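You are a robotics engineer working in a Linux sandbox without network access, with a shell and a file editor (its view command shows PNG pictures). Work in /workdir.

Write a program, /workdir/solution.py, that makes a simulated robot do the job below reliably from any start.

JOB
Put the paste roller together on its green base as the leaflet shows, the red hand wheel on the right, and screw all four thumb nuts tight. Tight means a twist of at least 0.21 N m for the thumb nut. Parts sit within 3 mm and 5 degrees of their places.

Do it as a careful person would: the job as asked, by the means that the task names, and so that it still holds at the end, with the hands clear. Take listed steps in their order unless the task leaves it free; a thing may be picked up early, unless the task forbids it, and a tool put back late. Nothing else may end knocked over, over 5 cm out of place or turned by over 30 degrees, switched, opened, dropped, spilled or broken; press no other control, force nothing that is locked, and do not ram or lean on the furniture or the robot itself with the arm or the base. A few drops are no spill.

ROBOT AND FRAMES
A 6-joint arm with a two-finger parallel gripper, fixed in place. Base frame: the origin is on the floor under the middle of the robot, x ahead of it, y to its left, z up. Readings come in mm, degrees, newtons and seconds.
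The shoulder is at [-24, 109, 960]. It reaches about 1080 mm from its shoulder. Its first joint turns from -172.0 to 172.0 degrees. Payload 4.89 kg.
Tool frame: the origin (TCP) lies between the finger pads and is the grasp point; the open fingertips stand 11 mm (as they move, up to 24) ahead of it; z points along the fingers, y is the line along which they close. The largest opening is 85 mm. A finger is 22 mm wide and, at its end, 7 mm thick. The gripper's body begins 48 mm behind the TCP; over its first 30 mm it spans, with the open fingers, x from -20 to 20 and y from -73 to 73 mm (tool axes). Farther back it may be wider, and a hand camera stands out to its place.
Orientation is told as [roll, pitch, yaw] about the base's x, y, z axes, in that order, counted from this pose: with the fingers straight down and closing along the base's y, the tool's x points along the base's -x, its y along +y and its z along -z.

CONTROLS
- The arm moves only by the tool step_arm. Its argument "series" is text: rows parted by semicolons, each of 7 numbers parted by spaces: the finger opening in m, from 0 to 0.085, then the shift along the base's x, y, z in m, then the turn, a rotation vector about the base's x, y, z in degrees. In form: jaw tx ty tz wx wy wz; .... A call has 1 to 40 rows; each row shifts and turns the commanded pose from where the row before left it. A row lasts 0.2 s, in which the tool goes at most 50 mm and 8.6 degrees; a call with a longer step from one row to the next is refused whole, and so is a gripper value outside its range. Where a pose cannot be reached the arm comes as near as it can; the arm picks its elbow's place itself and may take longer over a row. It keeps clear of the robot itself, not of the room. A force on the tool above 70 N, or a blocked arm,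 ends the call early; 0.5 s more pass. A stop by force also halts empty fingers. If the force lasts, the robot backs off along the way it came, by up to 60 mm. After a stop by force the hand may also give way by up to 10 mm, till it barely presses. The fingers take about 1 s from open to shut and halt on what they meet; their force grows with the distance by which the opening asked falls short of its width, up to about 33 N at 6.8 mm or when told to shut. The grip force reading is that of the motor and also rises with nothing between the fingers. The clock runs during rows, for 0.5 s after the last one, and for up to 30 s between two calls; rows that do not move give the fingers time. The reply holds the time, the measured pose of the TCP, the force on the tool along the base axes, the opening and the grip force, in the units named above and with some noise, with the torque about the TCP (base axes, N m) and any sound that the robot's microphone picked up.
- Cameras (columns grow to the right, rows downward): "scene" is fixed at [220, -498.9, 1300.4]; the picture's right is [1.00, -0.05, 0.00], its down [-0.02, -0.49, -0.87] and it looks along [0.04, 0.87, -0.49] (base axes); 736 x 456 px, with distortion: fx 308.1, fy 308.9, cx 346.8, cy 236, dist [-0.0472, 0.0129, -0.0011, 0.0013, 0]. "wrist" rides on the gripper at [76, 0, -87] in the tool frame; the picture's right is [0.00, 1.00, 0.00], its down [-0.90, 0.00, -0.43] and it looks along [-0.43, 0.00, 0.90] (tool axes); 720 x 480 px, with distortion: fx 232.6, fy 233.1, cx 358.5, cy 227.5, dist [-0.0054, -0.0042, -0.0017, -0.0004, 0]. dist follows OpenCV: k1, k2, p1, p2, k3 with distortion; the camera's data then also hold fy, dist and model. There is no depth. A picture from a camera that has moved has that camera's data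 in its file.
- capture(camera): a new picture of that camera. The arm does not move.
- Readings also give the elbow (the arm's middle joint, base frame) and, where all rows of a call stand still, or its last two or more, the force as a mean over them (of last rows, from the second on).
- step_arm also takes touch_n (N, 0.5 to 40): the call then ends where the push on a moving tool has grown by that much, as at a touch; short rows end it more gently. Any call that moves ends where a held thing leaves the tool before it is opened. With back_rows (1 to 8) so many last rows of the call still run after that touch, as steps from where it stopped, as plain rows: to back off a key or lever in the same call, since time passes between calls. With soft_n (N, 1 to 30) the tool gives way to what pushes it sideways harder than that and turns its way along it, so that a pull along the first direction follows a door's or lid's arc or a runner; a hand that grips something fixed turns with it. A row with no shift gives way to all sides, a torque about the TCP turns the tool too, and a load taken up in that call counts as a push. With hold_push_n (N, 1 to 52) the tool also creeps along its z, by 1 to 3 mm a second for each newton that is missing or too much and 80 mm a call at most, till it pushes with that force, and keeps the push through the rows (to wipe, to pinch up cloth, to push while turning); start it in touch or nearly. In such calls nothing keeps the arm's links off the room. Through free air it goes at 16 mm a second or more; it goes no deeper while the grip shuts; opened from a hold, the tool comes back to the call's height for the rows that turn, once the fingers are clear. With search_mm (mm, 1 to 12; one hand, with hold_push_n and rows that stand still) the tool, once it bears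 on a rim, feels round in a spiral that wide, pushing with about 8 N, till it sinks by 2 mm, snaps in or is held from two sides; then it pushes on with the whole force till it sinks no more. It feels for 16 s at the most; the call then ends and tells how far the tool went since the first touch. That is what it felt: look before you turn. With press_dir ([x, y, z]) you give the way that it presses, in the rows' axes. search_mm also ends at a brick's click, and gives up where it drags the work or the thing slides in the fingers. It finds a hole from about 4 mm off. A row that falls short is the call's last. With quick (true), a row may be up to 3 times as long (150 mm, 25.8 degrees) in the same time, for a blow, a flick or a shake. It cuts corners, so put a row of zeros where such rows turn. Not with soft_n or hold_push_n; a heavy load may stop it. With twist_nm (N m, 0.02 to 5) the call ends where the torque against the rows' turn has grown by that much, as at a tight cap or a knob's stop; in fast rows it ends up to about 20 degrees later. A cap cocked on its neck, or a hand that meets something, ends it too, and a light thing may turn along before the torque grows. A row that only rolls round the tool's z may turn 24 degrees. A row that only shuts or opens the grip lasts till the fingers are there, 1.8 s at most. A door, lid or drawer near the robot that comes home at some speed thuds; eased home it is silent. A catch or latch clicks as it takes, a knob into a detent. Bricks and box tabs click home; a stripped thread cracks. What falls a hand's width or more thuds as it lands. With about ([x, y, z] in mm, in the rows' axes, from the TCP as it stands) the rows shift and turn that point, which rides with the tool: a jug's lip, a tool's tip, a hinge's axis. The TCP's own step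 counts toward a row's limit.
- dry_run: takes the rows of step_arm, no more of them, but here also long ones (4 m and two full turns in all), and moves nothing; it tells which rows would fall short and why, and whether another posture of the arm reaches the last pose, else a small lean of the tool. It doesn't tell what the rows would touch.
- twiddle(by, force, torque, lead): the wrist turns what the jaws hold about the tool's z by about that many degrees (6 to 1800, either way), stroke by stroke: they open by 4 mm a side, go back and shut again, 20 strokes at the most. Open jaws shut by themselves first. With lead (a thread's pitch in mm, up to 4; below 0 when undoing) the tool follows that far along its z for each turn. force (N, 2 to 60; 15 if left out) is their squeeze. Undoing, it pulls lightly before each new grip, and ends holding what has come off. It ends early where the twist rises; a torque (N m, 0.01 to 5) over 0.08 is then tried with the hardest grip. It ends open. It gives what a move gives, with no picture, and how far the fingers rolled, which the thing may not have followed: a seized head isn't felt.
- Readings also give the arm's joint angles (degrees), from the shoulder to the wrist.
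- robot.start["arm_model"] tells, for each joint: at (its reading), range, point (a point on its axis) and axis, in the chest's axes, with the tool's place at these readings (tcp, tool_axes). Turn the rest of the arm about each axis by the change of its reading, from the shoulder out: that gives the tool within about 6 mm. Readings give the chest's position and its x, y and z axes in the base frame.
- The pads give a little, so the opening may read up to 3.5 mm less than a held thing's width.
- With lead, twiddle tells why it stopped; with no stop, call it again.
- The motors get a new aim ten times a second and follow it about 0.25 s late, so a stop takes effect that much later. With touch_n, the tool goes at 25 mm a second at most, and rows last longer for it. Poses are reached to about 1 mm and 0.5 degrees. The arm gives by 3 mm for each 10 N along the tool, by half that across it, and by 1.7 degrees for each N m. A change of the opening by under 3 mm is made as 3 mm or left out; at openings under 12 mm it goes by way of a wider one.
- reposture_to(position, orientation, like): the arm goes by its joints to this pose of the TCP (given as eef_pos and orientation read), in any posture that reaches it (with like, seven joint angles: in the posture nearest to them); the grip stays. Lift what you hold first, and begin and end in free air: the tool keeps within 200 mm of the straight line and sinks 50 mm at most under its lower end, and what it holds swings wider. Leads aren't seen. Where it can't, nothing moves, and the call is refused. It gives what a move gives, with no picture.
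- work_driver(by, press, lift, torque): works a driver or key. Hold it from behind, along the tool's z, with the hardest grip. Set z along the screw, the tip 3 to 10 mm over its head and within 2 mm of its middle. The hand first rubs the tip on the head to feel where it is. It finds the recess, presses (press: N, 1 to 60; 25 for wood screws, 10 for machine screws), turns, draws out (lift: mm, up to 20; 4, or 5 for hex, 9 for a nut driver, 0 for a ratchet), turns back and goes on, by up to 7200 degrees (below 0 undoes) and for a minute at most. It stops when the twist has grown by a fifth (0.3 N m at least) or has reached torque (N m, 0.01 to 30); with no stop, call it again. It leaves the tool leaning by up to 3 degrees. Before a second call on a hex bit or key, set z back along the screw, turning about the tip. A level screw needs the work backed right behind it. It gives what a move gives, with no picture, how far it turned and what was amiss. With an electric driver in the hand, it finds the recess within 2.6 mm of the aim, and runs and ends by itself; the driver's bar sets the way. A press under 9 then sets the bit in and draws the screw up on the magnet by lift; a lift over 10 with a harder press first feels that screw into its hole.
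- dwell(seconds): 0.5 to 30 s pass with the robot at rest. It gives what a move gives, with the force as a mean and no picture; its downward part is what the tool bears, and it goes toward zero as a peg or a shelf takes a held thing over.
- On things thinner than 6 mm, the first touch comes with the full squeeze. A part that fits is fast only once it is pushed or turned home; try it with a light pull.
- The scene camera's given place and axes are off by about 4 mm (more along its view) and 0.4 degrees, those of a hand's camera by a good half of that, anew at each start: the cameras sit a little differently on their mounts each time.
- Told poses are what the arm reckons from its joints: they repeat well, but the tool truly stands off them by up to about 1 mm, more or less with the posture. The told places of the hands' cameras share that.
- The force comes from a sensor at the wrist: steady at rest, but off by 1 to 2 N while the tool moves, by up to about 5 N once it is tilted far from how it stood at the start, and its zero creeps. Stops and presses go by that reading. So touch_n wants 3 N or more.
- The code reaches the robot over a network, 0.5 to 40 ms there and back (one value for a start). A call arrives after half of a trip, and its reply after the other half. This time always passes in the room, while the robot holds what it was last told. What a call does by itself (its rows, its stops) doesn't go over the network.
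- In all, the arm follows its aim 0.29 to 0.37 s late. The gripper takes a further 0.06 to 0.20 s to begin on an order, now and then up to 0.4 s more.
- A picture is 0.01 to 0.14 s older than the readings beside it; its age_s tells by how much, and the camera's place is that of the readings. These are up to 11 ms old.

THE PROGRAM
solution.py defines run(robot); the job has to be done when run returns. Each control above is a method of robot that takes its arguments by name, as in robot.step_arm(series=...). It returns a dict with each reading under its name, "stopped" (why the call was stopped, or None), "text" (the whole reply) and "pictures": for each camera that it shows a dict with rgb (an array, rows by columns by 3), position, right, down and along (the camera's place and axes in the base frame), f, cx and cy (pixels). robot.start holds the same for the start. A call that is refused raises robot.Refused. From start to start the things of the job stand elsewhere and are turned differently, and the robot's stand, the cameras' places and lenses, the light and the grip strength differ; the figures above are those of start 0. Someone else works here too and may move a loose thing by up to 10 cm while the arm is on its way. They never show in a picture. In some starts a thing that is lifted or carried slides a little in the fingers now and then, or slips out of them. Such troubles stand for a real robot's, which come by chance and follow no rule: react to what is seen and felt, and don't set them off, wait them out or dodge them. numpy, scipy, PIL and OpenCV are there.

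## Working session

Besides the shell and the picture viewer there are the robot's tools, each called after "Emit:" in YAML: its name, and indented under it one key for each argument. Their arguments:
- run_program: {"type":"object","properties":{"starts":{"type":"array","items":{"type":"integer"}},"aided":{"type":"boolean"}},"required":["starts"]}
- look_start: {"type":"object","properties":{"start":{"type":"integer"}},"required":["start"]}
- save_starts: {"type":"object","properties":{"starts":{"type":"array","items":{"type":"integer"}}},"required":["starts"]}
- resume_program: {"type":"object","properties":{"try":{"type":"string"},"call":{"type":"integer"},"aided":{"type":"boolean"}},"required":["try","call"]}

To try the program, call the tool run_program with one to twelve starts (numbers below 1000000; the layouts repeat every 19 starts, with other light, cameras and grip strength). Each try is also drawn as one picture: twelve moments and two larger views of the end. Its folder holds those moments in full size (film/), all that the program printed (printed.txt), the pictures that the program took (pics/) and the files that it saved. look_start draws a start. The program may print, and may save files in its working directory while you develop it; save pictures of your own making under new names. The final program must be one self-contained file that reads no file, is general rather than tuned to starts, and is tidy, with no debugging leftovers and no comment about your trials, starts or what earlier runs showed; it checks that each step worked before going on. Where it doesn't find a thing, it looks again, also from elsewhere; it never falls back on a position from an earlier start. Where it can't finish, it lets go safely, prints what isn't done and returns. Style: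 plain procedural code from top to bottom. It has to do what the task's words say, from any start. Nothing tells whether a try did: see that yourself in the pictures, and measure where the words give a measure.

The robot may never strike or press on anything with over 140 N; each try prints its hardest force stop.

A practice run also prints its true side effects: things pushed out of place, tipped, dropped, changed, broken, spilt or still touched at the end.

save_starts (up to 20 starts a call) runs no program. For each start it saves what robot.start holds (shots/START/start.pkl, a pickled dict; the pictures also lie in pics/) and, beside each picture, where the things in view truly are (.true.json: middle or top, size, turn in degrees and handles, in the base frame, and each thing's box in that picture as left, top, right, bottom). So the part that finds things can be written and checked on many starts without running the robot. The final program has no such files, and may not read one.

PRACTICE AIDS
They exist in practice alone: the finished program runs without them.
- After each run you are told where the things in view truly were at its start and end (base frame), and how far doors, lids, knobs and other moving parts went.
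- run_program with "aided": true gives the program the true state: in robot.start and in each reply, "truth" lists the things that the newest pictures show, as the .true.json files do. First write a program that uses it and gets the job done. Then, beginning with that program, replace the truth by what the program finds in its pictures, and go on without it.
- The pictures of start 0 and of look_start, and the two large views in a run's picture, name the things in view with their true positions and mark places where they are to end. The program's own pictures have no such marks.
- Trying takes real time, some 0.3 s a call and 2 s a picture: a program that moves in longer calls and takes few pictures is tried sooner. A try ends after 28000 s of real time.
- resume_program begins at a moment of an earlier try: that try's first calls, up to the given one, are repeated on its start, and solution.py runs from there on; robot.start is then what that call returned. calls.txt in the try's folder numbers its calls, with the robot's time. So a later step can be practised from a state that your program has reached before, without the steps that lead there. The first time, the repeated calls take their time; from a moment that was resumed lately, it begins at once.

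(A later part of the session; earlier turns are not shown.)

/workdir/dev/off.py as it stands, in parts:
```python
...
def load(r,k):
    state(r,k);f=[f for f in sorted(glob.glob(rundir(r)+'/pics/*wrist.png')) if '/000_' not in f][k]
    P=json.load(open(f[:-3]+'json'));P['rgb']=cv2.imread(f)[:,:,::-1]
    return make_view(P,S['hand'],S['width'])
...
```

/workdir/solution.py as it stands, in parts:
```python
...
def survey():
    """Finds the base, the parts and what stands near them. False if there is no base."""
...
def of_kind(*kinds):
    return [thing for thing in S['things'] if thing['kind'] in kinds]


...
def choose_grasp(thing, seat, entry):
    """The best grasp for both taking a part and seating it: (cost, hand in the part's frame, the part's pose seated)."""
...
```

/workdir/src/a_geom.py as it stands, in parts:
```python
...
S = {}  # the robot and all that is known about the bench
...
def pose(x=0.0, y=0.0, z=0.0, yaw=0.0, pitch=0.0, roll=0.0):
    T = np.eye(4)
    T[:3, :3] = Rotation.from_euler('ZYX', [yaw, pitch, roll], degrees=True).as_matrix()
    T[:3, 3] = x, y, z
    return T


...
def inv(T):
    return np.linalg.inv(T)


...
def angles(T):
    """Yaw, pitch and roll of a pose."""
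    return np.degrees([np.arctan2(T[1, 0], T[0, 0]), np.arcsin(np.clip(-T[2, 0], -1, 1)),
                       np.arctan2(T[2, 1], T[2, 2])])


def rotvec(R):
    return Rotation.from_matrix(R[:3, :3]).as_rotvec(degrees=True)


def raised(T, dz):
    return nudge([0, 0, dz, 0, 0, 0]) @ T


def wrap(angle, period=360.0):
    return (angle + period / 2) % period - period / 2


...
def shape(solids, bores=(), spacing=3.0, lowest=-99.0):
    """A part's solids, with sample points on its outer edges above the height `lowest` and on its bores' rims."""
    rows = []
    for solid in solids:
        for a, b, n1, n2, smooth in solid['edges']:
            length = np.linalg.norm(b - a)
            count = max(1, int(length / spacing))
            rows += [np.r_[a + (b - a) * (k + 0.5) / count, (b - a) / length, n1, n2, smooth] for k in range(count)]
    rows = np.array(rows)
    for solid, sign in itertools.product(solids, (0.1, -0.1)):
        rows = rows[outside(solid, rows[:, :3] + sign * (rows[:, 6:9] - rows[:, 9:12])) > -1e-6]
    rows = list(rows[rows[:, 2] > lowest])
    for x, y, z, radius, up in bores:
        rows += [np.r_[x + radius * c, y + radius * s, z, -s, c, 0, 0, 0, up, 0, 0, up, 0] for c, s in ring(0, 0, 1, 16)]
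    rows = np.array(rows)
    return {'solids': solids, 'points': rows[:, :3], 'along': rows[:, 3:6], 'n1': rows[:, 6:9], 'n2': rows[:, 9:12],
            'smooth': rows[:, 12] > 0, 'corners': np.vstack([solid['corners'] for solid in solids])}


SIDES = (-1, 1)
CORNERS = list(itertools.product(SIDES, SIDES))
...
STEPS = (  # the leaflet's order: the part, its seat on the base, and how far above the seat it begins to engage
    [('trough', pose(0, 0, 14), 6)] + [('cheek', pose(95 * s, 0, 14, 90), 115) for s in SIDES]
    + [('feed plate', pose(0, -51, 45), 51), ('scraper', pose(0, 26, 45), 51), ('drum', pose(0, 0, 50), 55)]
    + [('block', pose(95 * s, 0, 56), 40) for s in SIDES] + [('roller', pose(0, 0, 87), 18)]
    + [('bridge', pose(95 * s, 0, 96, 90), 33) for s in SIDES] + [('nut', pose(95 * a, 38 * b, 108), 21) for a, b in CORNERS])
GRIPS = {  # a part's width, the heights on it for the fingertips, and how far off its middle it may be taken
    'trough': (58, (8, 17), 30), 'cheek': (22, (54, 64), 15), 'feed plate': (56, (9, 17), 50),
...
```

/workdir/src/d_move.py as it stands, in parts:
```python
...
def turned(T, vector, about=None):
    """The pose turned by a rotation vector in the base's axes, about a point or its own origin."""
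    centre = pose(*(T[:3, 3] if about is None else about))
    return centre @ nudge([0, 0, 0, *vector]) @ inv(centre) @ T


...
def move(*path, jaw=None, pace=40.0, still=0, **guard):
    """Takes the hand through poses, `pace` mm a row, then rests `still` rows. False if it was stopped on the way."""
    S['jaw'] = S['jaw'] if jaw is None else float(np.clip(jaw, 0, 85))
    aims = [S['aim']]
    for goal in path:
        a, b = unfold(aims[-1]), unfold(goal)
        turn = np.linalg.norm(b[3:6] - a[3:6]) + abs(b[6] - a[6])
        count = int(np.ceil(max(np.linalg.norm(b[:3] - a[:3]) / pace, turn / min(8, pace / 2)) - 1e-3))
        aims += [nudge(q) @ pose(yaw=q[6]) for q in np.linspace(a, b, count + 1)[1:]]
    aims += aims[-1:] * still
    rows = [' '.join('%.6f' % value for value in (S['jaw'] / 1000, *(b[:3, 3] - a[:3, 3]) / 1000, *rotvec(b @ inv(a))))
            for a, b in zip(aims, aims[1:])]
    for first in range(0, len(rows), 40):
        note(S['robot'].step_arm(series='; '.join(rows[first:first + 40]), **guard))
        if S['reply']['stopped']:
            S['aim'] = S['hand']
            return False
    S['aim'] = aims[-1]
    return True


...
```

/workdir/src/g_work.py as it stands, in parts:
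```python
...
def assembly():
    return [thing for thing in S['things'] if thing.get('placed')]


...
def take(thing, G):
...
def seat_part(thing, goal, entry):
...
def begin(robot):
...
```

```bash
cd /workdir && cat src/f_pick.py src/g_work.py dev/wrap.py dev/build.sh dev/off.py dev/show.py dev/par.sh
```

```text
# ---------------------------------------------------------------- choosing a grasp

def hand_points(jaw):
    """Points on the surface of the hand."""
    points = []
    for solid in hand_solids(jaw):
        low, high = solid['corners'].min(0), solid['corners'].max(0)
        counts = np.ceil((high - low) / (5 if low[2] < 90 else 12)).astype(int) + 1
        grid = np.array(list(itertools.product(*map(np.linspace, low, high, counts))))
        points += [solid['corners'], grid[abs(outside(solid, grid) + 0.5) < 2]]
    return np.vstack(points)


def room(points, things):
    """How far, up to 10 mm, points stay clear of the things and of the space under them."""
    least = 10.0
    for thing in things:
        local = apply(inv(thing['pose']), points)
        for solid in SHAPES[thing['kind']]['solids']:
            corners = apply(thing['pose'], solid['corners'])
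            near = (points < corners.max(0) + 10).all(1) & (points[:, :2] > corners.min(0)[:2] - 10).all(1)
            upper = solid['normals'] @ thing['pose'][2, :3] > -0.25
            least = (local[near] @ solid['normals'][upper].T - solid['limits'][upper]).max(1).min(initial=least)
    return least


def grasps(kind):
    """All ways to take a part across its width, as (cost, the hand's pose in the part's frame), cheapest first."""
    width, heights, span = GRIPS[kind]
    top = SHAPES[kind]['corners'][:, 2].max() if heights[0] > 0 else 0
    ways = []
    for yaw, height, shift, pitch in itertools.product(
            range(0, 360, min(LOOKS[kind][2], 180)), heights, np.unique(np.linspace(-span, span, 2 * (span // 10) + 1)),
            range(-30, 31, 5)):
        tip = height + 11 * abs(np.sin(np.radians(pitch))) * (heights[0] > 0)
        G = (pose(yaw=yaw + 90 * (kind == 'block')) @ pose(shift - (top - tip) / 2 * np.tan(np.radians(pitch)), 0, tip, 0, pitch)
             @ pose(z=tip_depth(width)))
        ways.append((abs(pitch) / 10 + abs(shift) / 15 + (height - heights[0]) / 8, G))
    return sorted(ways, key=lambda way: way[0])


def strain(H, points, things, lean_cost):
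    """The cost of having the hand at H: for leaning to reach it, for a twisted wrist and for tight room."""
    reached = leaned(H)
    lean, yaw = np.linalg.norm(rotvec(reached @ inv(H))), abs(unfold(H)[6])
    if yaw > 135:
        return np.inf
    gap = room(apply(reached, points), things)
    return lean_cost * lean + (yaw / 90) ** 2 + max(0, 7 - gap) / 4 + 2 * max(0, 3 - gap) ** 2


def choose_grasp(thing, seat, entry):
    """The best grasp for both taking a part and seating it: (cost, hand in the part's frame, the part's pose seated)."""
    kind = thing['kind']
    wide, narrow = hand_points(GRIPS[kind][0] + 12), hand_points(GRIPS[kind][0] + 7)
    others, best = besides(thing), (np.inf, None, None)
    for cost, G in grasps(kind):
        if cost >= best[0]:
            break
        goal = min((seat @ pose(yaw=turn) for turn in range(0, 360, LOOKS[kind][2])),
                   key=lambda goal: abs(unfold(goal @ G)[6]) - min(0, spare_reach(raised(goal @ G, entry))))
        cost += strain(thing['pose'] @ G, wide, others, 1)
        if cost < best[0]:
            cost += strain(raised(goal @ G, LET_GO.get(kind, 0)), narrow, others, 0)
            cost += max(0, -spare_reach(raised(goal @ G, entry + 8)))
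        best = min(best, (cost, G, goal), key=lambda entry: entry[0])
    return best


# ---------------------------------------------------------------- taking and seating a part

def assembly():
    return [thing for thing in S['things'] if thing.get('placed')]


def refit(thing, views, slack=ON_TABLE):
    """Updates a thing's pose from the views; False if they do not show it about there."""
    T, share, edges = fit([thing], views, slack, besides(thing), (6, 4, 2.5, 1.5))
    log('refit', thing['kind'], T[:3, 3] - thing['pose'][:3, 3], rotvec(T @ inv(thing['pose'])), share, edges)
    if share < 0.4 or edges < 25:
        return False
    thing['pose'] = T
    return True


def take(thing, G):
    width = GRIPS[thing['kind']][0]
    travel(raised(thing['pose'] @ G, 50), jaw=width + 12)
    if not refit(thing, [look()]):
        return False
    H = leaned(thing['pose'] @ G)
    if not move(leaned(raised(H, 35)), H, pace=5, touch_n=8):
        return False
    move(jaw=width - 9, still=5)
    S['held'], S['in hand'] = thing, inv(G)
    log('grip', S['width'])
    view = look()
    see_held(view, True)
    see_held(view)
    return True


def see_held(view, first=False):
    thing = S['held']
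    thing['pose'] = view['hand'] @ S['in hand']
    T, share, edges = fit([thing], [view], (1, 0.3, 0.5, 0.2, 0.2, 0.3) if first else (3, 0.05, 3, 0.05, 4, 0.05), besides(thing), (4, 2.5, 1.5), view['hand'])
    D = inv(view['hand']) @ T @ inv(S['in hand'])
    log('held', thing['kind'], D[:3, 3], rotvec(D), share, edges)
    if first:
        thing['pose'], S['in hand'] = T, inv(view['hand']) @ T


def see_assembly(view):
    T, share, edges = fit(assembly(), [view], (1, 1, 1, 0.01, 0.01, 0.2), besides(*assembly()), (3, 2, 1.5))
    log('assembly', T[:3, 3] - S['base']['pose'][:3, 3], rotvec(T @ inv(S['base']['pose'])), share, edges)
    return T @ inv(S['base']['pose'])


def seat_part(thing, goal, entry):
    kind = thing['kind']
    travel(raised(goal @ inv(S['in hand']), entry + 12))
    view = look()
    see_held(view)
    H = see_assembly(view) @ goal @ inv(S['in hand'])
    points = hand_points(GRIPS[kind][0] + 7)
    stop = next(dz for dz in np.arange(-2, 60) if room(apply(raised(H, max(dz, 0)), points), besides(thing)) > 1.2)
    move(raised(H, entry + 4), pace=5, still=2)
    log('off', (inv(H) @ S['hand'])[:3, 3], rotvec(inv(H) @ S['hand']))
    move(raised(H, stop), pace=3, touch_n=7)
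    log('down', stop, S['hand'][:3, 3] - H[:3, 3], rotvec(inv(H) @ S['hand']))
    if kind == 'nut':
        return True
    if S['hand'][2, 3] - H[2, 3] > max(stop, 0) + 2:
        look()
        return False
    move(jaw=GRIPS[kind][0] + 7, still=5)
    S['held'], thing['pose'], thing['placed'] = None, goal, True
    move(*overhead(S['aim']))
    move(jaw=85, still=4)
    return refit(thing, [look()], (2, 2, 2, 2, 2, 2))


def begin(robot):
    S.update(robot=robot, held=None, jaw=85.0, table=740.0)
    note(robot.start)
    picture = robot.start['pictures']['wrist']
    told = pose(*picture['position'])
    told[:3, :3] = Rotation.from_matrix(np.c_[picture['right'], picture['down'], picture['along']]).as_matrix()
    S['aim'], S['mount'] = S['hand'], inv(S['hand']) @ told
    S['shoulder'] = np.add(robot.start['chest position'], robot.start['arm_model']['point'][0])


def run(robot):
    begin(robot)
    survey()
    for kind, seat, entry in STEPS[:12]:
        options = [(*choose_grasp(thing, S['base']['pose'] @ seat, entry), thing) for thing in of_kind(kind) if not thing.get('placed')]
        cost, G, goal, thing = min(options, key=lambda o: o[0])
        log('STEP', kind, cost, G[:3, 3], angles(G))
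        if not (take(thing, G) and seat_part(thing, goal, entry)):
            log('FAILED')
            break


# DEV WRAPPER
import pickle, time
np.set_printoptions(precision=2, suppress=True, linewidth=200)
REC = []
def log(*a):
    print(*[round(float(x), 2) if isinstance(x, (float, np.floating)) else x for x in a], flush=True)
def _state():
    return pickle.dumps({k: v for k, v in S.items() if k not in ('robot', 'reply', 'views')})
_look, _note, _run = look, note, run
def look():
    v = _look(); REC.append(_state()); log('  .pic', len(REC) - 1); return v
def note(r):
    _note(r); S['n'] = S.get('n', -1) + 1
    log('  .%d' % S['n'], r['t'], r['eef_pos'], r['orientation'], 'F', r['ft_force'], 'T', r['wrist_torque'], 'w', r['grip_width'], r['finger_force'], (r['stopped'] or '')[:70],
        *[l for l in r.get('text', '').split('\n') if 'sound' in l or 'heard' in l])
def run(robot):
    t0 = time.time()
    try: _run(robot)
    finally:
        REC.append(_state()); pickle.dump(REC, open('rec.pkl', 'wb')); log('real', time.time() - t0, 'cpu', time.process_time())
#!/bin/bash
cd /workdir; cat src/*.py $1 dev/wrap.py > solution.py; python -m py_compile solution.py && wc -l solution.py
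"""offline helpers: loads src/*.py into this namespace"""
import glob,pickle,os,time,sys
exec(compile(''.join(open(f).read() for f in sorted(glob.glob('/workdir/src/*.py'))),'SRC','exec'))
np.set_printoptions(precision=2,suppress=True,linewidth=170)
TRUTH=pickle.load(open('/workdir/dev/all_truth.pkl','rb'))
NAMES={'paste roller base':'base','side cheek':'cheek','bearing block':'block','paste trough':'trough','paste drum':'drum','rubber roller':'roller','thumb nut':'nut'}
def true_things(i):
    out=[]
    for t in TRUTH[i%19]:
        k=NAMES.get(t['name'],t['name']);c=t['centre'];T=pose(c[0],c[1],c[2] if k in('drum','roller') else t['foot_top_z'][0],t['yaw'])
        T=T@{'base':pose(0,12.5),'cheek':pose(yaw=90),'bridge':pose(yaw=90),'drum':pose(-8.5),'nut':pose(yaw=18)}.get(k,np.eye(4))
        out.append({'kind':k,'pose':T})
    return out
def told(P):
    C=np.eye(4);C[:3,:3]=Rotation.from_matrix(np.c_[P['right'],P['down'],P['along']]).as_matrix();C[:3,3]=P['position'];return C
def eef(l): return pose(*l['eef_pos'],*l['orientation'][::-1])
_s=0.4305;_c=np.sqrt(1-_s*_s)
M0=np.eye(4);M0[:3,:3]=np.array([[0,1,0],[_c,0,_s],[_s,0,-_c]]).T;M0[:3,3]=[-75.7,0,87.9]
def survey_views(i,mode='eef'):
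    V=[]
    for r in pickle.load(open(f'/workdir/runs/008_start{i}/survey.pkl','rb')):
        P=r['pictures']['wrist'];H=told(P)@inv(M0)
        if mode=='eef': H=eef(r['last'])
        if mode=='mix': H[:3,3]=r['last']['eef_pos']
        V.append(make_view(P,H,85))
    return V
def draw(view,things,sc=2,crop=None,others=None,label=''):
    im=cv2.resize(np.clip(view['rgb'][:,:,::-1]*1.25,0,255).astype(np.uint8),None,fx=sc,fy=sc,interpolation=cv2.INTER_CUBIC)
    for t in things:
        idx=visible_edges(view,t['kind'],t['pose'],[o for o in (things if others is None else others) if o is not t])
        if not len(idx): continue
        px=project(view,apply(t['pose'],SHAPES[t['kind']]['points'][idx]));pl,w=find_edges(view,t['kind'],t['pose'],idx,1.5)
        e=edge_errors(inv(camera(view))@t['pose'],SHAPES[t['kind']]['points'][idx],pl)
        for p,ww,ee in zip(px,w,e): cv2.circle(im,tuple(np.round(((p+0.5)*sc-0.5)*8).astype(int)),8,(0,255,0) if ww>0.4 and abs(ee)<0.8 else (255,0,255),-1,cv2.LINE_AA,3)
    im=im[::-1,::-1]
    if crop: im=im[int(crop[1]*sc):int(crop[3]*sc),int(crop[0]*sc):int(crop[2]*sc)]
    return cv2.putText(im.copy(),label,(4,16),0,0.5,(0,255,255))
def sheet(ims,cols,out='/workdir/v/m1.png'):
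    h=max(i.shape[0] for i in ims);w=max(i.shape[1] for i in ims)
    ims=[np.pad(i,((0,h-i.shape[0]),(0,w-i.shape[1]),(0,0))) for i in ims]
    while len(ims)%cols: ims.append(ims[0]*0)
    cv2.imwrite(out,np.vstack([np.hstack(ims[i:i+cols]) for i in range(0,len(ims),cols)]))
SURV=(0,2,5,6,9,10,11,12,14,15,17,18)
def close7():
    V={}
    for f in [f for f in sorted(glob.glob('/workdir/runs/005_start7/*.pkl')) if not os.path.basename(f).startswith(('leaf','base_l','base_r','base_f'))]+sorted(glob.glob('/workdir/runs/006_start7/*.pkl')):
        P=pickle.load(open(f,'rb'))['pictures']['wrist'];V[os.path.basename(f)[:-4]]=make_view(P,told(P)@inv(M0),85)
    S['mount']=M0@nudge([2.01,-1.333,-4.335,0.14,-0.088,-0.053])
    return V
def survey(i):
    V=survey_views(i);S['mount'],d=pickle.load(open(f'/workdir/dev/cal_{i}_eef.pkl','rb'));TT=true_things(i)
    for t in TT: t['pose'][:3,3]+=d
    S['table']=740+d[2]
    return V,TT
import json
def rundir(r): return glob.glob('/workdir/runs/%s*'%r if '_' not in r else '/workdir/runs/%s_start%s'%tuple(r.split('_')))[0]
def state(r,k): S.update(pickle.loads(pickle.load(open(rundir(r)+'/rec.pkl','rb'))[k]))
def load(r,k):
    state(r,k);f=[f for f in sorted(glob.glob(rundir(r)+'/pics/*wrist.png')) if '/000_' not in f][k]
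    P=json.load(open(f[:-3]+'json'));P['rgb']=cv2.imread(f)[:,:,::-1]
    return make_view(P,S['hand'],S['width'])
def log(*a): print(*[round(float(x), 2) if isinstance(x, (float, np.floating)) else x for x in a], flush=True)
"""show.py run pics [scale x0 y0 x1 y1] : pictures with the state known at the next picture (suffix r: raw, b: state before)"""
from off import *
r=sys.argv[1];ims=[];sc=float(sys.argv[3]) if len(sys.argv)>3 else 1.3;crop=list(map(int,sys.argv[4:8])) or (60,60,660,480)
for a in sys.argv[2].split(','):
    k=int(a.rstrip('rb'));v=load(r,k);held=S['held'] and [t is S['held'] for t in S['things']].index(True);ih=S.get('in hand')
    if a[-1]!='b': state(r,k+1)
    if held: S['things'][held]['pose']=v['hand']@(S['in hand'] if a[-1]!='b' else ih)
    ims.append(draw(v,[] if a[-1]=='r' else [t for t in S.get('things',[]) if t['kind'] not in('rack','leaflet')],sc,crop,label=r+':'+a))
sheet(ims,max(1,min(len(ims),int(1700//ims[0].shape[1]))))
#!/bin/bash
export OMP_NUM_THREADS=1 OPENBLAS_NUM_THREADS=1
python $1 0 2 5 6 9 10 > o1.txt 2>&1 & python $1 11 12 14 15 17 18 > o2.txt 2>&1; wait; cat o1.txt o2.txt
```

View /workdir/start0/pics/000_scene.png

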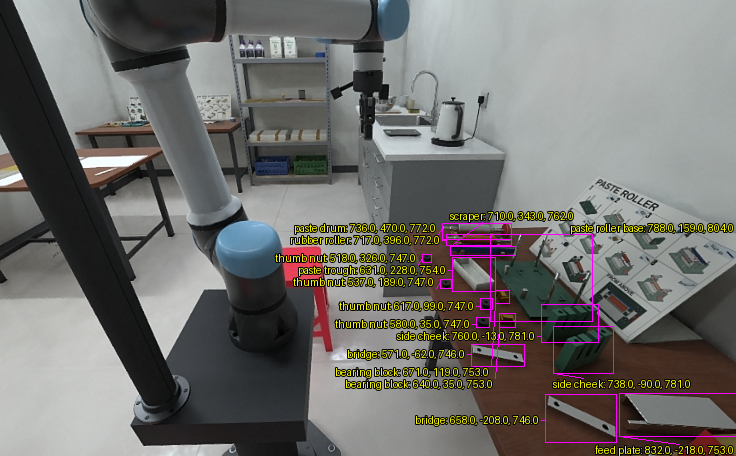

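```bash
cd /workdir && ls runs runs/011_start7 runs/011_start7/film && tail -32 runs/011_start7/printed.txt | cut -c1-220; cat dev/x1.py; ls v
```

```text
runs:
003_start1
004_start0
005_start7
006_start7
007_start8
008_start0
008_start10
008_start11
008_start12
008_start14
008_start15
008_start17
008_start18
008_start2
008_start5
008_start6
008_start9
009_start7
010_start7
011_start3
011_start7
012_start7
013_start7

runs/011_start7:
calls.txt
film
film.png
pics
printed.txt
rec.pkl
solution.py

runs/011_start7/film:
00_0s.png
01_14s.png
02_20s.png
03_20s.png
04_28s.png
05_36s.png
06_41s.png
07_75s.png
08_80s.png
09_80s.png
10_86s.png
11_87s.png
  .7 30.4 [843.9, -353.1, 979.1] [0.2, 0.0, -0.2] F [-0.9, -0.1, -0.7] T [0.01, -0.12, -0.02] w 85.3 0.1 
  .pic 6
  .8 32.8 [674.3, -272.6, 979.1] [0.2, 0.0, -0.2] F [0.2, -0.5, -0.4] T [0.07, 0.01, -0.01] w 85.3 0.1 
  .pic 7
  .9 35.6 [653.8, 27.2, 979.2] [0.0, 0.0, 0.2] F [-0.5, -0.6, -0.9] T [0.08, -0.08, -0.01] w 85.3 0.1 
  .pic 8
  .10 38.4 [673.6, 286.9, 979.7] [0.0, 0.0, 0.2] F [-0.4, -0.4, -1.1] T [0.04, -0.08, 0.0] w 85.3 0.1 
  .pic 9
  .11 40.6 [844.4, 286.5, 978.9] [0.0, 0.0, 0.2] F [-0.6, 0.3, -0.3] T [-0.07, -0.09, -0.01] w 85.3 0.0 
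  .pic 10
STEP trough 1.75 [ 0.    0.   27.27] [ 0. -0.  0.]
  .12 74.7 [684.6, 121.6, 815.4] [0.0, 0.0, 84.1] F [-0.6, -0.4, 0.1] T [0.03, -0.08, 0.01] w 70.5 0.1 
  .pic 11
refit trough [ 0.1   0.74 -0.37] [-0.    0.    0.03] 0.83 248
  .13 77.6 [684.7, 122.8, 765.5] [0.0, 0.0, 84.1] F [0.6, -0.3, 0.0] T [0.04, 0.09, 0.01] w 70.5 0.0 
  .14 79.9 [684.6, 122.8, 765.6] [0.0, 0.0, 84.1] F [0.4, -0.1, -0.1] T [-0.01, 0.06, 0.0] w 58.0 24.8 
grip 58.0
  .pic 12
held trough [-0.76  0.03  1.4 ] [-0.    0.03  0.03] 0.68 184
held trough [-0.09  0.01  0.3 ] [0.   0.01 0.  ] 0.73 184
  .15 81.4 [684.7, 122.5, 919.4] [0.0, 0.0, 84.1] F [0.0, -0.6, -1.4] T [0.08, -0.01, -0.01] w 58.0 24.6 
  .16 84.4 [844.5, 28.0, 796.9] [0.0, 0.0, 84.1] F [-0.2, 0.2, -0.5] T [-0.02, -0.03, 0.0] w 58.0 25.0 
  .pic 13
held trough [-0.12  0.01  0.36] [ 0.  -0.1  0. ] 0.74 184
assembly [-0.13  0.16  1.32] [-0.   -0.    0.01] 0.8 183
  .17 86.0 [844.7, 27.9, 790.6] [0.0, 0.0, 84.1] F [-0.8, 0.2, -0.7] T [-0.02, -0.12, 0.02] w 58.0 24.1 
off [ 0.5  -1.32  9.7 ] [-0.    0.03 -0.11]
  .18 87.4 [845.1, 27.9, 786.6] [-0.1, 0.0, 84.1] F [0.2, 0.4, -0.3] T [-0.1, -0.04, 0.03] w 58.0 24.7 stopped in row 4: the force on the tool changed by as much as was aske
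down -2 [1.76 0.36 5.7 ] [-0.1   0.03 -0.11]
  .pic 14
FAILED
real 102.44 cpu 47.4


def run(robot):
    begin(robot)
    rng = np.random.default_rng(0); out = []
    move(pose(750, 30, 1080, 84), still=3)
    def raw(name, rows):
        a = S['hand']
        note(robot.step_arm(series='; '.join('0.085 %.6f %.6f %.6f %.4f %.4f %.4f' % (*(np.array(w[:3]) / 1000), *w[3:]) for w in list(rows) + [[0] * 6] * 2)))
        out.append((name, np.array(rows, float), np.r_[S['hand'][:3, 3] - a[:3, 3], rotvec(S['hand'] @ inv(a))]))
    for k in range(10): raw('tiny', [[0.2, -0.13, 0.3, 0, 0, 0.1]])
    for k in range(8): raw('tinyz', [[0.2, -0.13, 4 * (-1) ** k, 0.07, 0, 0.1]])
    for k in range(4): raw('many', [[0.04, 1.04 * (-1) ** k + 0.3, 3.33 * (-1) ** k, 0, 0, 0.02]] * 30)
    for k in range(14): raw('one', [np.r_[rng.uniform(1.5, 4, 3), rng.uniform(0.8, 2, 3)] * (-1) ** k])
    for k in range(14): raw('long', [np.r_[rng.uniform(0, 12, 3), 0, 0, rng.uniform(0, 4)] * (-1) ** (k + 1)] * 12)
    pickle.dump(out, open('out.pkl', 'wb'))
a0.png
a1.png
a10.png
a2.png
a3.png
a4.png
a5.png
a6.png
a7.png
a8.png
a9.png
lay.png
m1.png
m2.png
m3.png
starts.png
```

```bash
cd /workdir && python - <<'E'
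import pickle,numpy as np
np.set_printoptions(precision=2,suppress=True,linewidth=170)
o=pickle.load(open('runs/013_start7/out.pkl','rb'))
res=np.zeros(6)
for n,rows,got in o:
    r=rows.copy(); r[:,:3]=np.round(r[:,:3],1)
    res+=got-r.sum(0)
    print(n,r.sum(0),got,'res',res)
E
```

```text
tiny [ 0.2 -0.1  0.3  0.   0.   0.1] [ 0.8 -0.6  0.  -0.  -0.   0.5] res [ 0.6 -0.5 -0.3 -0.  -0.   0.4]
tiny [ 0.2 -0.1  0.3  0.   0.   0.1] [ 0.  0.  0. -0.  0. -0.] res [ 0.4 -0.4 -0.6 -0.  -0.   0.3]
tiny [ 0.2 -0.1  0.3  0.   0.   0.1] [-0.1 -0.2  1.3 -0.   0.  -0. ] res [ 0.1 -0.5  0.4 -0.  -0.   0.2]
tiny [ 0.2 -0.1  0.3  0.   0.   0.1] [ 0.  0.  0. -0.  0. -0.] res [-0.1 -0.4  0.1 -0.   0.   0.1]
tiny [ 0.2 -0.1  0.3  0.   0.   0.1] [ 0.7 -0.3 -0.2 -0.   0.  -0. ] res [ 0.4 -0.6 -0.4 -0.   0.   0. ]
tiny [ 0.2 -0.1  0.3  0.   0.   0.1] [ 0.2 -0.2  1.   0.   0.   0.5] res [ 0.4 -0.7  0.3  0.   0.   0.4]
tiny [ 0.2 -0.1  0.3  0.   0.   0.1] [ 0.   0.  -0.1  0.  -0.  -0. ] res [ 0.2 -0.6 -0.1  0.   0.   0.3]
tiny [ 0.2 -0.1  0.3  0.   0.   0.1] [ 0.  0.  0.  0. -0. -0.] res [ 0.  -0.5 -0.4  0.   0.   0.2]
tiny [ 0.2 -0.1  0.3  0.   0.   0.1] [ 1.3  0.   0.1  0.  -0.  -0. ] res [ 1.1 -0.4 -0.6  0.  -0.   0.1]
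tiny [ 0.2 -0.1  0.3  0.   0.   0.1] [-0.5 -0.1  0.7  0.  -0.  -0. ] res [ 0.4 -0.4 -0.2  0.  -0.   0. ]
tinyz [ 0.2  -0.1   4.    0.07  0.    0.1 ] [ 0.4  0.2  4.2 -0.  -0.   0.5] res [ 0.6  -0.1  -0.   -0.07 -0.    0.4 ]
tinyz [ 0.2  -0.1  -4.    0.07  0.    0.1 ] [-0.3  0.  -4.2  0.  -0.   0. ] res [ 0.1   0.   -0.2  -0.14 -0.    0.3 ]
tinyz [ 0.2  -0.1   4.    0.07  0.    0.1 ] [ 0.6 -0.4  4.   0.  -0.   0. ] res [ 0.5  -0.3  -0.2  -0.21 -0.    0.2 ]
tinyz [ 0.2  -0.1  -4.    0.07  0.    0.1 ] [ 0.   0.2 -3.7  0.  -0.   0. ] res [ 0.3   0.    0.1  -0.28 -0.    0.1 ]
tinyz [ 0.2  -0.1   4.    0.07  0.    0.1 ] [ 0.2 -0.1  3.9  0.  -0.   0. ] res [ 0.3  -0.   -0.   -0.35 -0.   -0.  ]
tinyz [ 0.2  -0.1  -4.    0.07  0.    0.1 ] [ 0.5  -0.4  -4.4   0.29 -0.12  0.4 ] res [ 0.6  -0.3  -0.4  -0.13 -0.12  0.3 ]
tinyz [ 0.2  -0.1   4.    0.07  0.    0.1 ] [-0.2 -0.2  4.3 -0.   0.  -0. ] res [ 0.2  -0.4  -0.1  -0.2  -0.12  0.2 ]
tinyz [ 0.2  -0.1  -4.    0.07  0.    0.1 ] [ 0.2  0.  -4.3 -0.   0.  -0. ] res [ 0.2  -0.3  -0.4  -0.27 -0.12  0.1 ]
many [ 0.  39.  99.   0.   0.   0.6] [ 0.6  39.4  98.8  -0.01 -0.1   0.5 ] res [ 0.8   0.1  -0.6  -0.28 -0.22 -0.  ]
many [  0.  -21.  -99.    0.    0.    0.6] [ -0.5  -21.   -98.5    0.01   0.1    1.  ] res [ 0.3   0.1  -0.1  -0.27 -0.12  0.4 ]
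many [ 0.  39.  99.   0.   0.   0.6] [-0.1 38.5 98.8 -0.  -0.   0.5] res [ 0.2  -0.4  -0.3  -0.27 -0.12  0.3 ]
many [  0.  -21.  -99.    0.    0.    0.6] [  0.4 -21.2 -98.5   0.   -0.    0.5] res [ 0.6  -0.6   0.2  -0.27 -0.12  0.2 ]
one [3.1  2.2  1.6  0.82 1.78 1.9 ] [2.6  2.5  1.   0.93 1.99 2.13] res [ 0.1  -0.3  -0.4  -0.16  0.09  0.43]
one [-3.   -3.3  -2.9  -1.92 -1.78 -0.8 ] [-2.8  -3.2  -2.5  -1.61 -1.99 -1.02] res [ 0.3  -0.2  -0.    0.15 -0.13  0.22]
one [3.6  1.6  3.3  1.01 1.84 1.45] [3.2  1.5  3.1  0.9  2.   1.61] res [-0.1  -0.3  -0.2   0.04  0.04  0.37]
one [-2.2  -2.6  -1.6  -0.95 -1.6  -1.58] [-1.9 -2.9 -1.9 -1.  -2.  -1.6] res [ 0.2  -0.6  -0.5  -0.01 -0.36  0.35]
one [3.   2.5  4.   1.98 1.62 1.58] [3.1  2.8  4.5  1.8  1.7  1.51] res [ 0.3  -0.3  -0.   -0.19 -0.28  0.28]
one [-3.2  -2.5  -1.8  -1.67 -1.43 -1.17] [-2.9  -2.6  -2.2  -1.69 -1.21 -1.01] res [ 0.6  -0.4  -0.4  -0.22 -0.06  0.44]
one [2.7  3.7  3.8  1.23 1.49 1.19] [2.7  4.1  3.9  1.39 1.61 1.01] res [ 0.6  -0.   -0.3  -0.05  0.06  0.27]
one [-3.   -2.3  -2.5  -1.87 -1.07 -1.55] [-3.6 -2.3 -2.1 -1.8 -1.3 -1.5] res [ 0.   -0.    0.1   0.02 -0.16  0.31]
one [1.7  3.6  3.5  1.09 1.85 0.87] [2.3  3.7  3.4  0.91 2.   0.99] res [ 0.6   0.1  -0.   -0.17 -0.02  0.43]
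one [-2.3  -1.9  -2.6  -1.76 -1.08 -0.86] [-2.5  -2.   -2.7  -1.6  -1.29 -0.99] res [ 0.4  -0.   -0.1  -0.01 -0.24  0.31]
one [2.5  2.   1.7  1.5  1.16 1.61] [2.4  1.9  1.6  1.4  1.   1.59] res [ 0.3  -0.1  -0.2  -0.11 -0.39  0.29]
one [-2.   -3.9  -2.4  -0.93 -1.55 -1.91] [-2.   -3.7  -2.4  -1.   -1.2  -1.89] res [ 0.3   0.1  -0.2  -0.19 -0.04  0.31]
one [2.6  3.9  2.7  1.31 1.54 1.99] [2.7  4.2  2.7  1.3  1.6  2.09] res [ 0.4   0.4  -0.2  -0.2   0.02  0.41]
one [-3.9  -2.7  -3.4  -1.4  -1.44 -1.74] [-4.1  -3.4  -3.2  -1.3  -1.5  -1.99] res [ 0.2  -0.3  -0.   -0.1  -0.05  0.16]
long [ -60.   -105.6  -102.      0.      0.    -44.74] [ -59.5  -105.3  -102.3     0.13    0.05  -44.4 ] res [ 0.7  -0.   -0.3   0.04  0.01  0.5 ]
long [ 16.8  104.4  133.2    0.     0.    46.46] [ 16.4  104.1  133.7   -0.17  -0.15  46.  ] res [ 0.3  -0.3   0.2  -0.14 -0.14  0.04]
long [  -2.4  -124.8  -141.6     0.      0.    -45.95] [  -2.   -124.2  -141.7     0.17    0.15  -45.9 ] res [0.7  0.3  0.1  0.04 0.01 0.08]
long [ 21.6  140.4  128.4    0.     0.    39.47] [ 21.5  139.7  128.1   -0.36  -0.05  39.5 ] res [ 0.6  -0.4  -0.2  -0.33 -0.05  0.11]
long [ -69.6   -33.6  -115.2     0.      0.    -44.33] [ -70.1   -33.1  -115.1     0.28    0.09  -43.9 ] res [ 0.1   0.1  -0.1  -0.05  0.04  0.54]
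long [38.4  78.   63.6   0.    0.   44.69] [38.9  78.1  63.7  -0.28 -0.09 44.5 ] res [ 0.6   0.2  -0.   -0.33 -0.05  0.35]
long [  -6.   -105.6   -88.8     0.      0.     -1.36] [  -6.1  -106.3   -89.1     0.21    0.08   -1.5 ] res [ 0.5  -0.5  -0.3  -0.12  0.03  0.21]
long [103.2    2.4  109.2    0.     0.    24.61] [103.2    2.4  109.3   -0.21   0.08  24.5 ] res [ 0.5  -0.5  -0.2  -0.33  0.11  0.1 ]
long [-133.2   -9.6 -121.2    0.     0.    -3.2] [-133.5    -9.5  -121.      0.34   -0.11   -2.9 ] res [ 0.2  -0.4  -0.    0.01  0.    0.4 ]
long [ 49.2   62.4  139.2    0.     0.    26.99] [ 48.9   62.7  138.8   -0.14   0.04  26.9 ] res [-0.1  -0.1  -0.4  -0.12  0.05  0.32]
long [ -37.2   -34.8  -128.4     0.      0.    -10.84] [ -36.6   -35.   -128.1    -0.06    0.08  -10.9 ] res [ 0.5  -0.3  -0.1  -0.18  0.13  0.26]
long [18.  42.  84.   0.   0.  26.6] [17.9  41.6  84.3   0.14  0.14 26.7 ] res [ 0.4  -0.7   0.2  -0.04  0.27  0.36]
long [-116.4   -80.4   -42.      0.      0.    -19.82] [-116.5   -79.4   -42.1     0.02   -0.43  -19.79] res [ 0.3   0.3   0.1  -0.02 -0.16  0.38]
long [117.6   90.   138.     0.     0.    17.73] [117.6   90.1  137.7   -0.15   0.28  17.59] res [ 0.3   0.4  -0.2  -0.17  0.12  0.25]
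```

```bash
cd /workdir && python - <<'E'
import re
p='src/d_move.py';s=open(p).read()
old=s[s.index("    rows = [' '.join("):s.index("def look():")]
new='''    rows = []
    for aim in aims[1:]:
        shift, turn = np.round(aim[:3, 3] - S['aim'][:3, 3], 1), np.round(rotvec(aim @ inv(S['aim'])), 2)
        S['aim'] = turned(pose(*shift) @ S['aim'], turn)  # the robot takes shifts in whole tenths of a millimetre
        rows.append(' '.join('%.4f' % value for value in (S['jaw'] / 1000, *shift / 1000, *turn)))
    for first in range(0, len(rows), 40):
        note(S['robot'].step_arm(series='; '.join(rows[first:first + 40]), **guard))
        if S['reply']['stopped']:
            S['aim'] = S['hand']
            return False
    return True


'''
s=s.replace(old,new);open(p,'w').write(s)
p='src/a_geom.py';s=open(p).read()
old=s[s.index("    [('trough', pose(0, 0, 14), 6)]"):s.index("GRIPS = {")]
new='''    [('trough', pose(0, 0, 15), 6)] + [('cheek', pose(95 * s, 0, 15, 90), 114) for s in SIDES]
    + [('feed plate', pose(0, -51, 45), 46), ('scraper', pose(0, 26, 45), 52), ('drum', pose(0, 0, 51), 55)]
    + [('block', pose(95 * s, 0, 57), 40) for s in SIDES] + [('roller', pose(0, 0, 88), 18)]
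    + [('bridge', pose(95 * s, 0, 97, 90), 32) for s in SIDES] + [('nut', pose(95 * a, 38 * b, 109), 20) for a, b in CORNERS])
'''
new=new.replace("pose(0, -51, 45), 46","pose(0, -51, 45), 52")
s=s.replace(old,new);open(p,'w').write(s)
E
cat > dev/wrap.py <<'E'


# DEV WRAPPER
import pickle, time, base64, zlib
np.set_printoptions(precision=2, suppress=True, linewidth=200)
REC, MARKS, CALLS = [], {}, [0]
def log(*a):
    print(*[round(float(x), 2) if isinstance(x, (float, np.floating)) else x for x in a], flush=True)
def _state():
    return pickle.dumps({k: v for k, v in S.items() if k not in ('robot', 'reply', 'views')})
def mark(name):
    MARKS[CALLS[0]] = _state(); log('MARK', name, 'call', CALLS[0])
class _Robot:
    def __init__(self, r): self.r = r; self.start = r.start; self.Refused = r.Refused
    def __getattr__(self, n):
        f = getattr(self.r, n)
        def g(**k):
            CALLS[0] += 1; r = f(**k)
            if 'truth' in r and r['truth']: S['truth'] = r['truth']
            return r
        return g
_look, _note, _run = look, note, run
def look():
    v = _look(); REC.append(_state()); log('  .pic', len(REC) - 1); return v
_KEYS = ('t:', 'eef_pos', 'orientation', 'ft_force', 'wrist_torque', 'grip_width', 'finger_force', 'joint angles', 'elbow', 'chest', 'truth')
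def note(r):
    _note(r)
    log('  .%d' % CALLS[0], r['t'], r['eef_pos'], r['orientation'], 'F', r['ft_force'], 'T', r['wrist_torque'], 'w', r['grip_width'], r['finger_force'],
        *[l[:260].replace('the force on the tool changed by as much as was asked', 'TOUCH') for l in r.get('text', '').split('\n') if l.strip() and not l.startswith(_KEYS) and 'mean' not in l][:4])
def run(robot):
    t0 = time.time()
    try:
        if 'RESUME' in globals():
            S.update(pickle.loads(zlib.decompress(base64.b64decode(RESUME[1])))); CALLS[0] = RESUME[0]
            S['robot'] = _Robot(robot); note(robot.start); resumed()
        else: _run(_Robot(robot))
    finally:
        REC.append(_state()); pickle.dump(REC, open('rec.pkl', 'wb')); pickle.dump(MARKS, open('marks.pkl', 'wb')); log('real', time.time() - t0, 'cpu', time.process_time())
E
cat > dev/resume.sh <<'E'
#!/bin/bash
# resume.sh RUN CALL [extra.py] : builds solution.py with the state marked at that call; runs resumed()
cd /workdir; cat src/*.py dev/resumed.py $3 dev/wrap.py > solution.py
python - $1 $2 <<'P'
import sys,glob,pickle,zlib,base64
r=sys.argv[1];d=glob.glob('/workdir/runs/%s*'%r if '_' not in r else '/workdir/runs/%s_start%s'%tuple(r.split('_')))[0]
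m=pickle.load(open(d+'/marks.pkl','rb'))[int(sys.argv[2])]
open('/workdir/solution.py','a').write('RESUME = (%s, %r)\n'%(sys.argv[2],base64.b64encode(zlib.compress(m))));print(d)
P
python -m py_compile solution.py
E
chmod +x dev/resume.sh
cat > dev/resumed.py <<'E'


def resumed():
    assemble()
E
python - <<'E'
p='/workdir/src/g_work.py';s=open(p).read()
s=s[:s.index('def run(robot):')]+'''def assemble():
    for kind, seat, entry in STEPS[len(assembly()) - 1:12]:
        mark(kind)
        options = [(*choose_grasp(thing, S['base']['pose'] @ seat, entry), thing) for thing in of_kind(kind) if not thing.get('placed')]
        cost, G, goal, thing = min(options, key=lambda o: o[0])
        log('STEP', kind, cost, G[:3, 3], angles(G))
        if not (take(thing, G) and seat_part(thing, goal, entry)):
            log('FAILED')
            break


def run(robot):
    begin(robot)
    survey()
    assemble()
'''
s=s.replace('''    if kind == 'nut':
        return True
    if S['hand'][2, 3] - H[2, 3] > max(stop, 0) + 2:
''','''    if kind == 'nut':
        mark('nut on stud')
        return True
    for _ in range(2):
        if S['hand'][2, 3] - H[2, 3] > max(stop, 0) + 2:
            look()
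            mark('stuck')
            move(still=2, hold_push_n=8, search_mm=3)
            S['aim'] = S['hand']
            log('searched', S['hand'][:3, 3] - H[:3, 3], rotvec(inv(H) @ S['hand']))
            H[:2, 3] = S['hand'][:2, 3]
            if S['hand'][2, 3] - H[2, 3] > max(stop, 0) + 2:
                move(raised(H, stop), pace=3, touch_n=7)
    if S['hand'][2, 3] - H[2, 3] > max(stop, 0) + 2:
''')
open(p,'w').write(s)
E
dev/build.sh; head -8 runs/011_start7/calls.txt | cut -c1-150
```

```text
804 solution.py
1 3.1 s step_arm
2 3.1 s capture
3 13.7 s step_arm
4 13.8 s capture
5 17.9 s step_arm
6 17.9 s capture
7 20.1 s step_arm
8 20.2 s capture
```

Emit:
run_program:
  starts: [7]
  aided: true

```text
start 7: the program ran to its end; ended at 392 s after 195 calls; force stops 0; side effects: glr nut10 is still touched; picture: runs/014_start7/film.png
truly, at the start (base frame, mm): paste roller base middle [831.0, 28.0, 804.0], turned -96.0 degrees; side cheek middle [865.0, -132.0, 781.0], turned -89.0 degrees; bearing block middle [831.0, 257.0, 753.0], turned 117.0 degrees; bridge middle [745.0, -193.0, 746.0], turned 158.0 degrees; side cheek middle [856.0, -210.0, 781.0], turned -73.0 degrees; bearing block middle [676.0, -18.0, 753.0], turned -73.0 degrees; bridge middle [626.0, -184.0, 746.0], turned -63.0 degrees; paste trough middle [684.0, 121.0, 754.0], turned -96.0 degrees; feed plate middle [760.0, -304.0, 753.0], turned 8.0 degrees; paste drum middle [687.0, 355.0, 772.0], turned 4.0 degrees; rubber roller middle [684.0, 279.0, 772.0], turned 4.0 degrees; scraper middle [687.0, 225.0, 762.0], turned 4.0 degrees; thumb nut middle [605.0, 165.0, 747.0], turned -123.0 degrees; thumb nut middle [588.0, 108.0, 747.0], turned 64.0 degrees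; thumb nut middle [604.0, -111.0, 747.0], turned -17.0 degrees; thumb nut middle [657.0, -83.0, 747.0], turned -96.0 degrees
truly, at the end (base frame, mm): paste roller base middle [831.0, 28.0, 804.0], turned -96.0 degrees; side cheek middle [835.0, -68.0, 797.0], turned -96.0 degrees; bearing block middle [834.0, -68.0, 810.0], turned 84.0 degrees; bridge middle [835.0, -67.0, 844.0], turned 84.0 degrees; side cheek middle [853.0, 121.0, 797.0], turned -96.0 degrees; bearing block middle [853.0, 121.0, 810.0], turned -96.0 degrees; bridge middle [854.0, 121.0, 844.0], turned -96.0 degrees; paste trough middle [843.0, 26.0, 770.0], turned -96.0 degrees; feed plate middle [793.0, 32.0, 798.0], turned -96.0 degrees; paste drum middle [843.0, 17.0, 792.0], turned -96.0 degrees; rubber roller middle [844.0, 26.0, 829.0], turned 84.0 degrees; scraper middle [870.0, 24.0, 797.0], turned 84.0 degrees; thumb nut middle [605.0, 165.0, 747.0], turned -123.0 degrees; thumb nut middle [588.0, 108.0, 747.0], turned 64.0 degrees; thumb nut middle [815.0, 125.0, 865.0], turned -9.0 degrees; thumb nut middle [657.0, -83.0, 747.0], turned -96.0 degrees
2.1] stopped in row 2: it sank and bears again, or is held from two sides; the commanded pose is now the measured one
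searched [-0.1   0.12  0.11] [ 0.2   0.23 -0.11]
  .182 370.3 [834.8, -67.6, 864.4] [0.2, 0.2, -5.6] F [-0.2, -0.1, 0.0] T [0.02, -0.01, 0.0] w 29.3 0.1 joints allow a turn about the tool's z of: [180.0, -160.0]
  .183 371.3 [834.7, -67.5, 919.9] [0.2, 0.2, -5.6] F [-0.4, -0.3, -0.9] T [0.04, -0.04, -0.02] w 29.3 0.0 joints allow a turn about the tool's z of: [180.0, -160.0]
  .184 373.6 [834.8, -67.5, 919.8] [0.2, 0.2, -5.6] F [-0.2, -0.3, -1.3] T [0.03, -0.02, -0.02] w 85.3 0.0 joints allow a turn about the tool's z of: [180.0, -160.0]
  .pic 58
refit bridge [0.51 0.47 0.14] [-0.06 -0.12  0.05] 0.94 97
MARK nut call 185
STEP nut 0.98 [ 0.    0.   26.91] [-36.  -0.   0.]
  .186 378.4 [603.7, -111.5, 816.9] [0.1, 0.0, -3.5] F [-0.5, -0.4, -0.3] T [0.05, -0.05, 0.0] w 39.1 0.1 joints allow a turn about the tool's z of: [190.0, -150.0]
  .pic 59
refit nut [ 0.43  0.23 -0.24] [0.  0.  3.4] 1.0 56
  .188 381.3 [603.6, -111.5, 766.4] [0.1, 0.1, -0.1] F [-0.5, -0.8, -0.8] T [0.1, -0.07, -0.01] w 39.1 0.0 joints allow a turn about the tool's z of: [200.0, -150.0]
  .189 383.4 [603.6, -111.5, 766.4] [0.1, 0.1, -0.1] F [-0.3, -0.9, -0.9] T [0.11, -0.04, 0.01] w 26.7 24.2 joints allow a turn about the tool's z of: [200.0, -150.0]
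grip 26.7
  .pic 60
held nut [ 0.32 -0.07  0.01] [0.   0.01 0.01] 1.0 44
held nut [ 0.05 -0.   -0.03] [0.   0.13 0.  ] 1.0 44
  .191 384.9 [603.4, -111.2, 919.4] [0.1, 0.2, -0.1] F [0.0, -0.7, -1.3] T [0.1, 0.02, -0.02] w 26.7 24.2 joints allow a turn about the tool's z of: [200.0, -150.0]
  .192 387.9 [815.1, 125.2, 907.8] [0.1, 0.1, 12.0] F [-0.4, -1.0, -0.7] T [0.13, -0.06, 0.01] w 26.7 25.3 joints allow a turn about the tool's z of: [180.0, -160.0]
  .pic 61
held nut [ 0.    0.   -0.02] [0.   0.16 0.  ] 0.84 44
assembly [ 0.15 -0.44  0.93] [-0.  0. -0.] 0.75 837
  .194 389.5 [815.1, 125.4, 900.8] [0.1, 0.1, 12.0] F [-0.2, -0.6, 0.8] T [0.09, -0.03, 0.0] w 26.7 24.4 joints allow a turn about the tool's z of: [180.0, -160.0]
off [ 0.36  0.86 24.29] [ 0.1   0.1  -0.24]
  .195 391.9 [815.5, 125.0, 883.3] [0.2, -0.1, 12.1] F [-0.5, -1.2, -0.3] T [0.27, -0.15, 0.04] w 26.1 23.8 joints allow a turn about the tool's z of: [180.0, -160.0] stopped in row 9: TOUCH; the commanded pose now lies on the row's line, as far along as the tool got
down -2 [0.56 0.51 6.79] [ 0.2  -0.1  -0.14]
MARK nut on stud call 195
real 399.49 cpu 41.24
```

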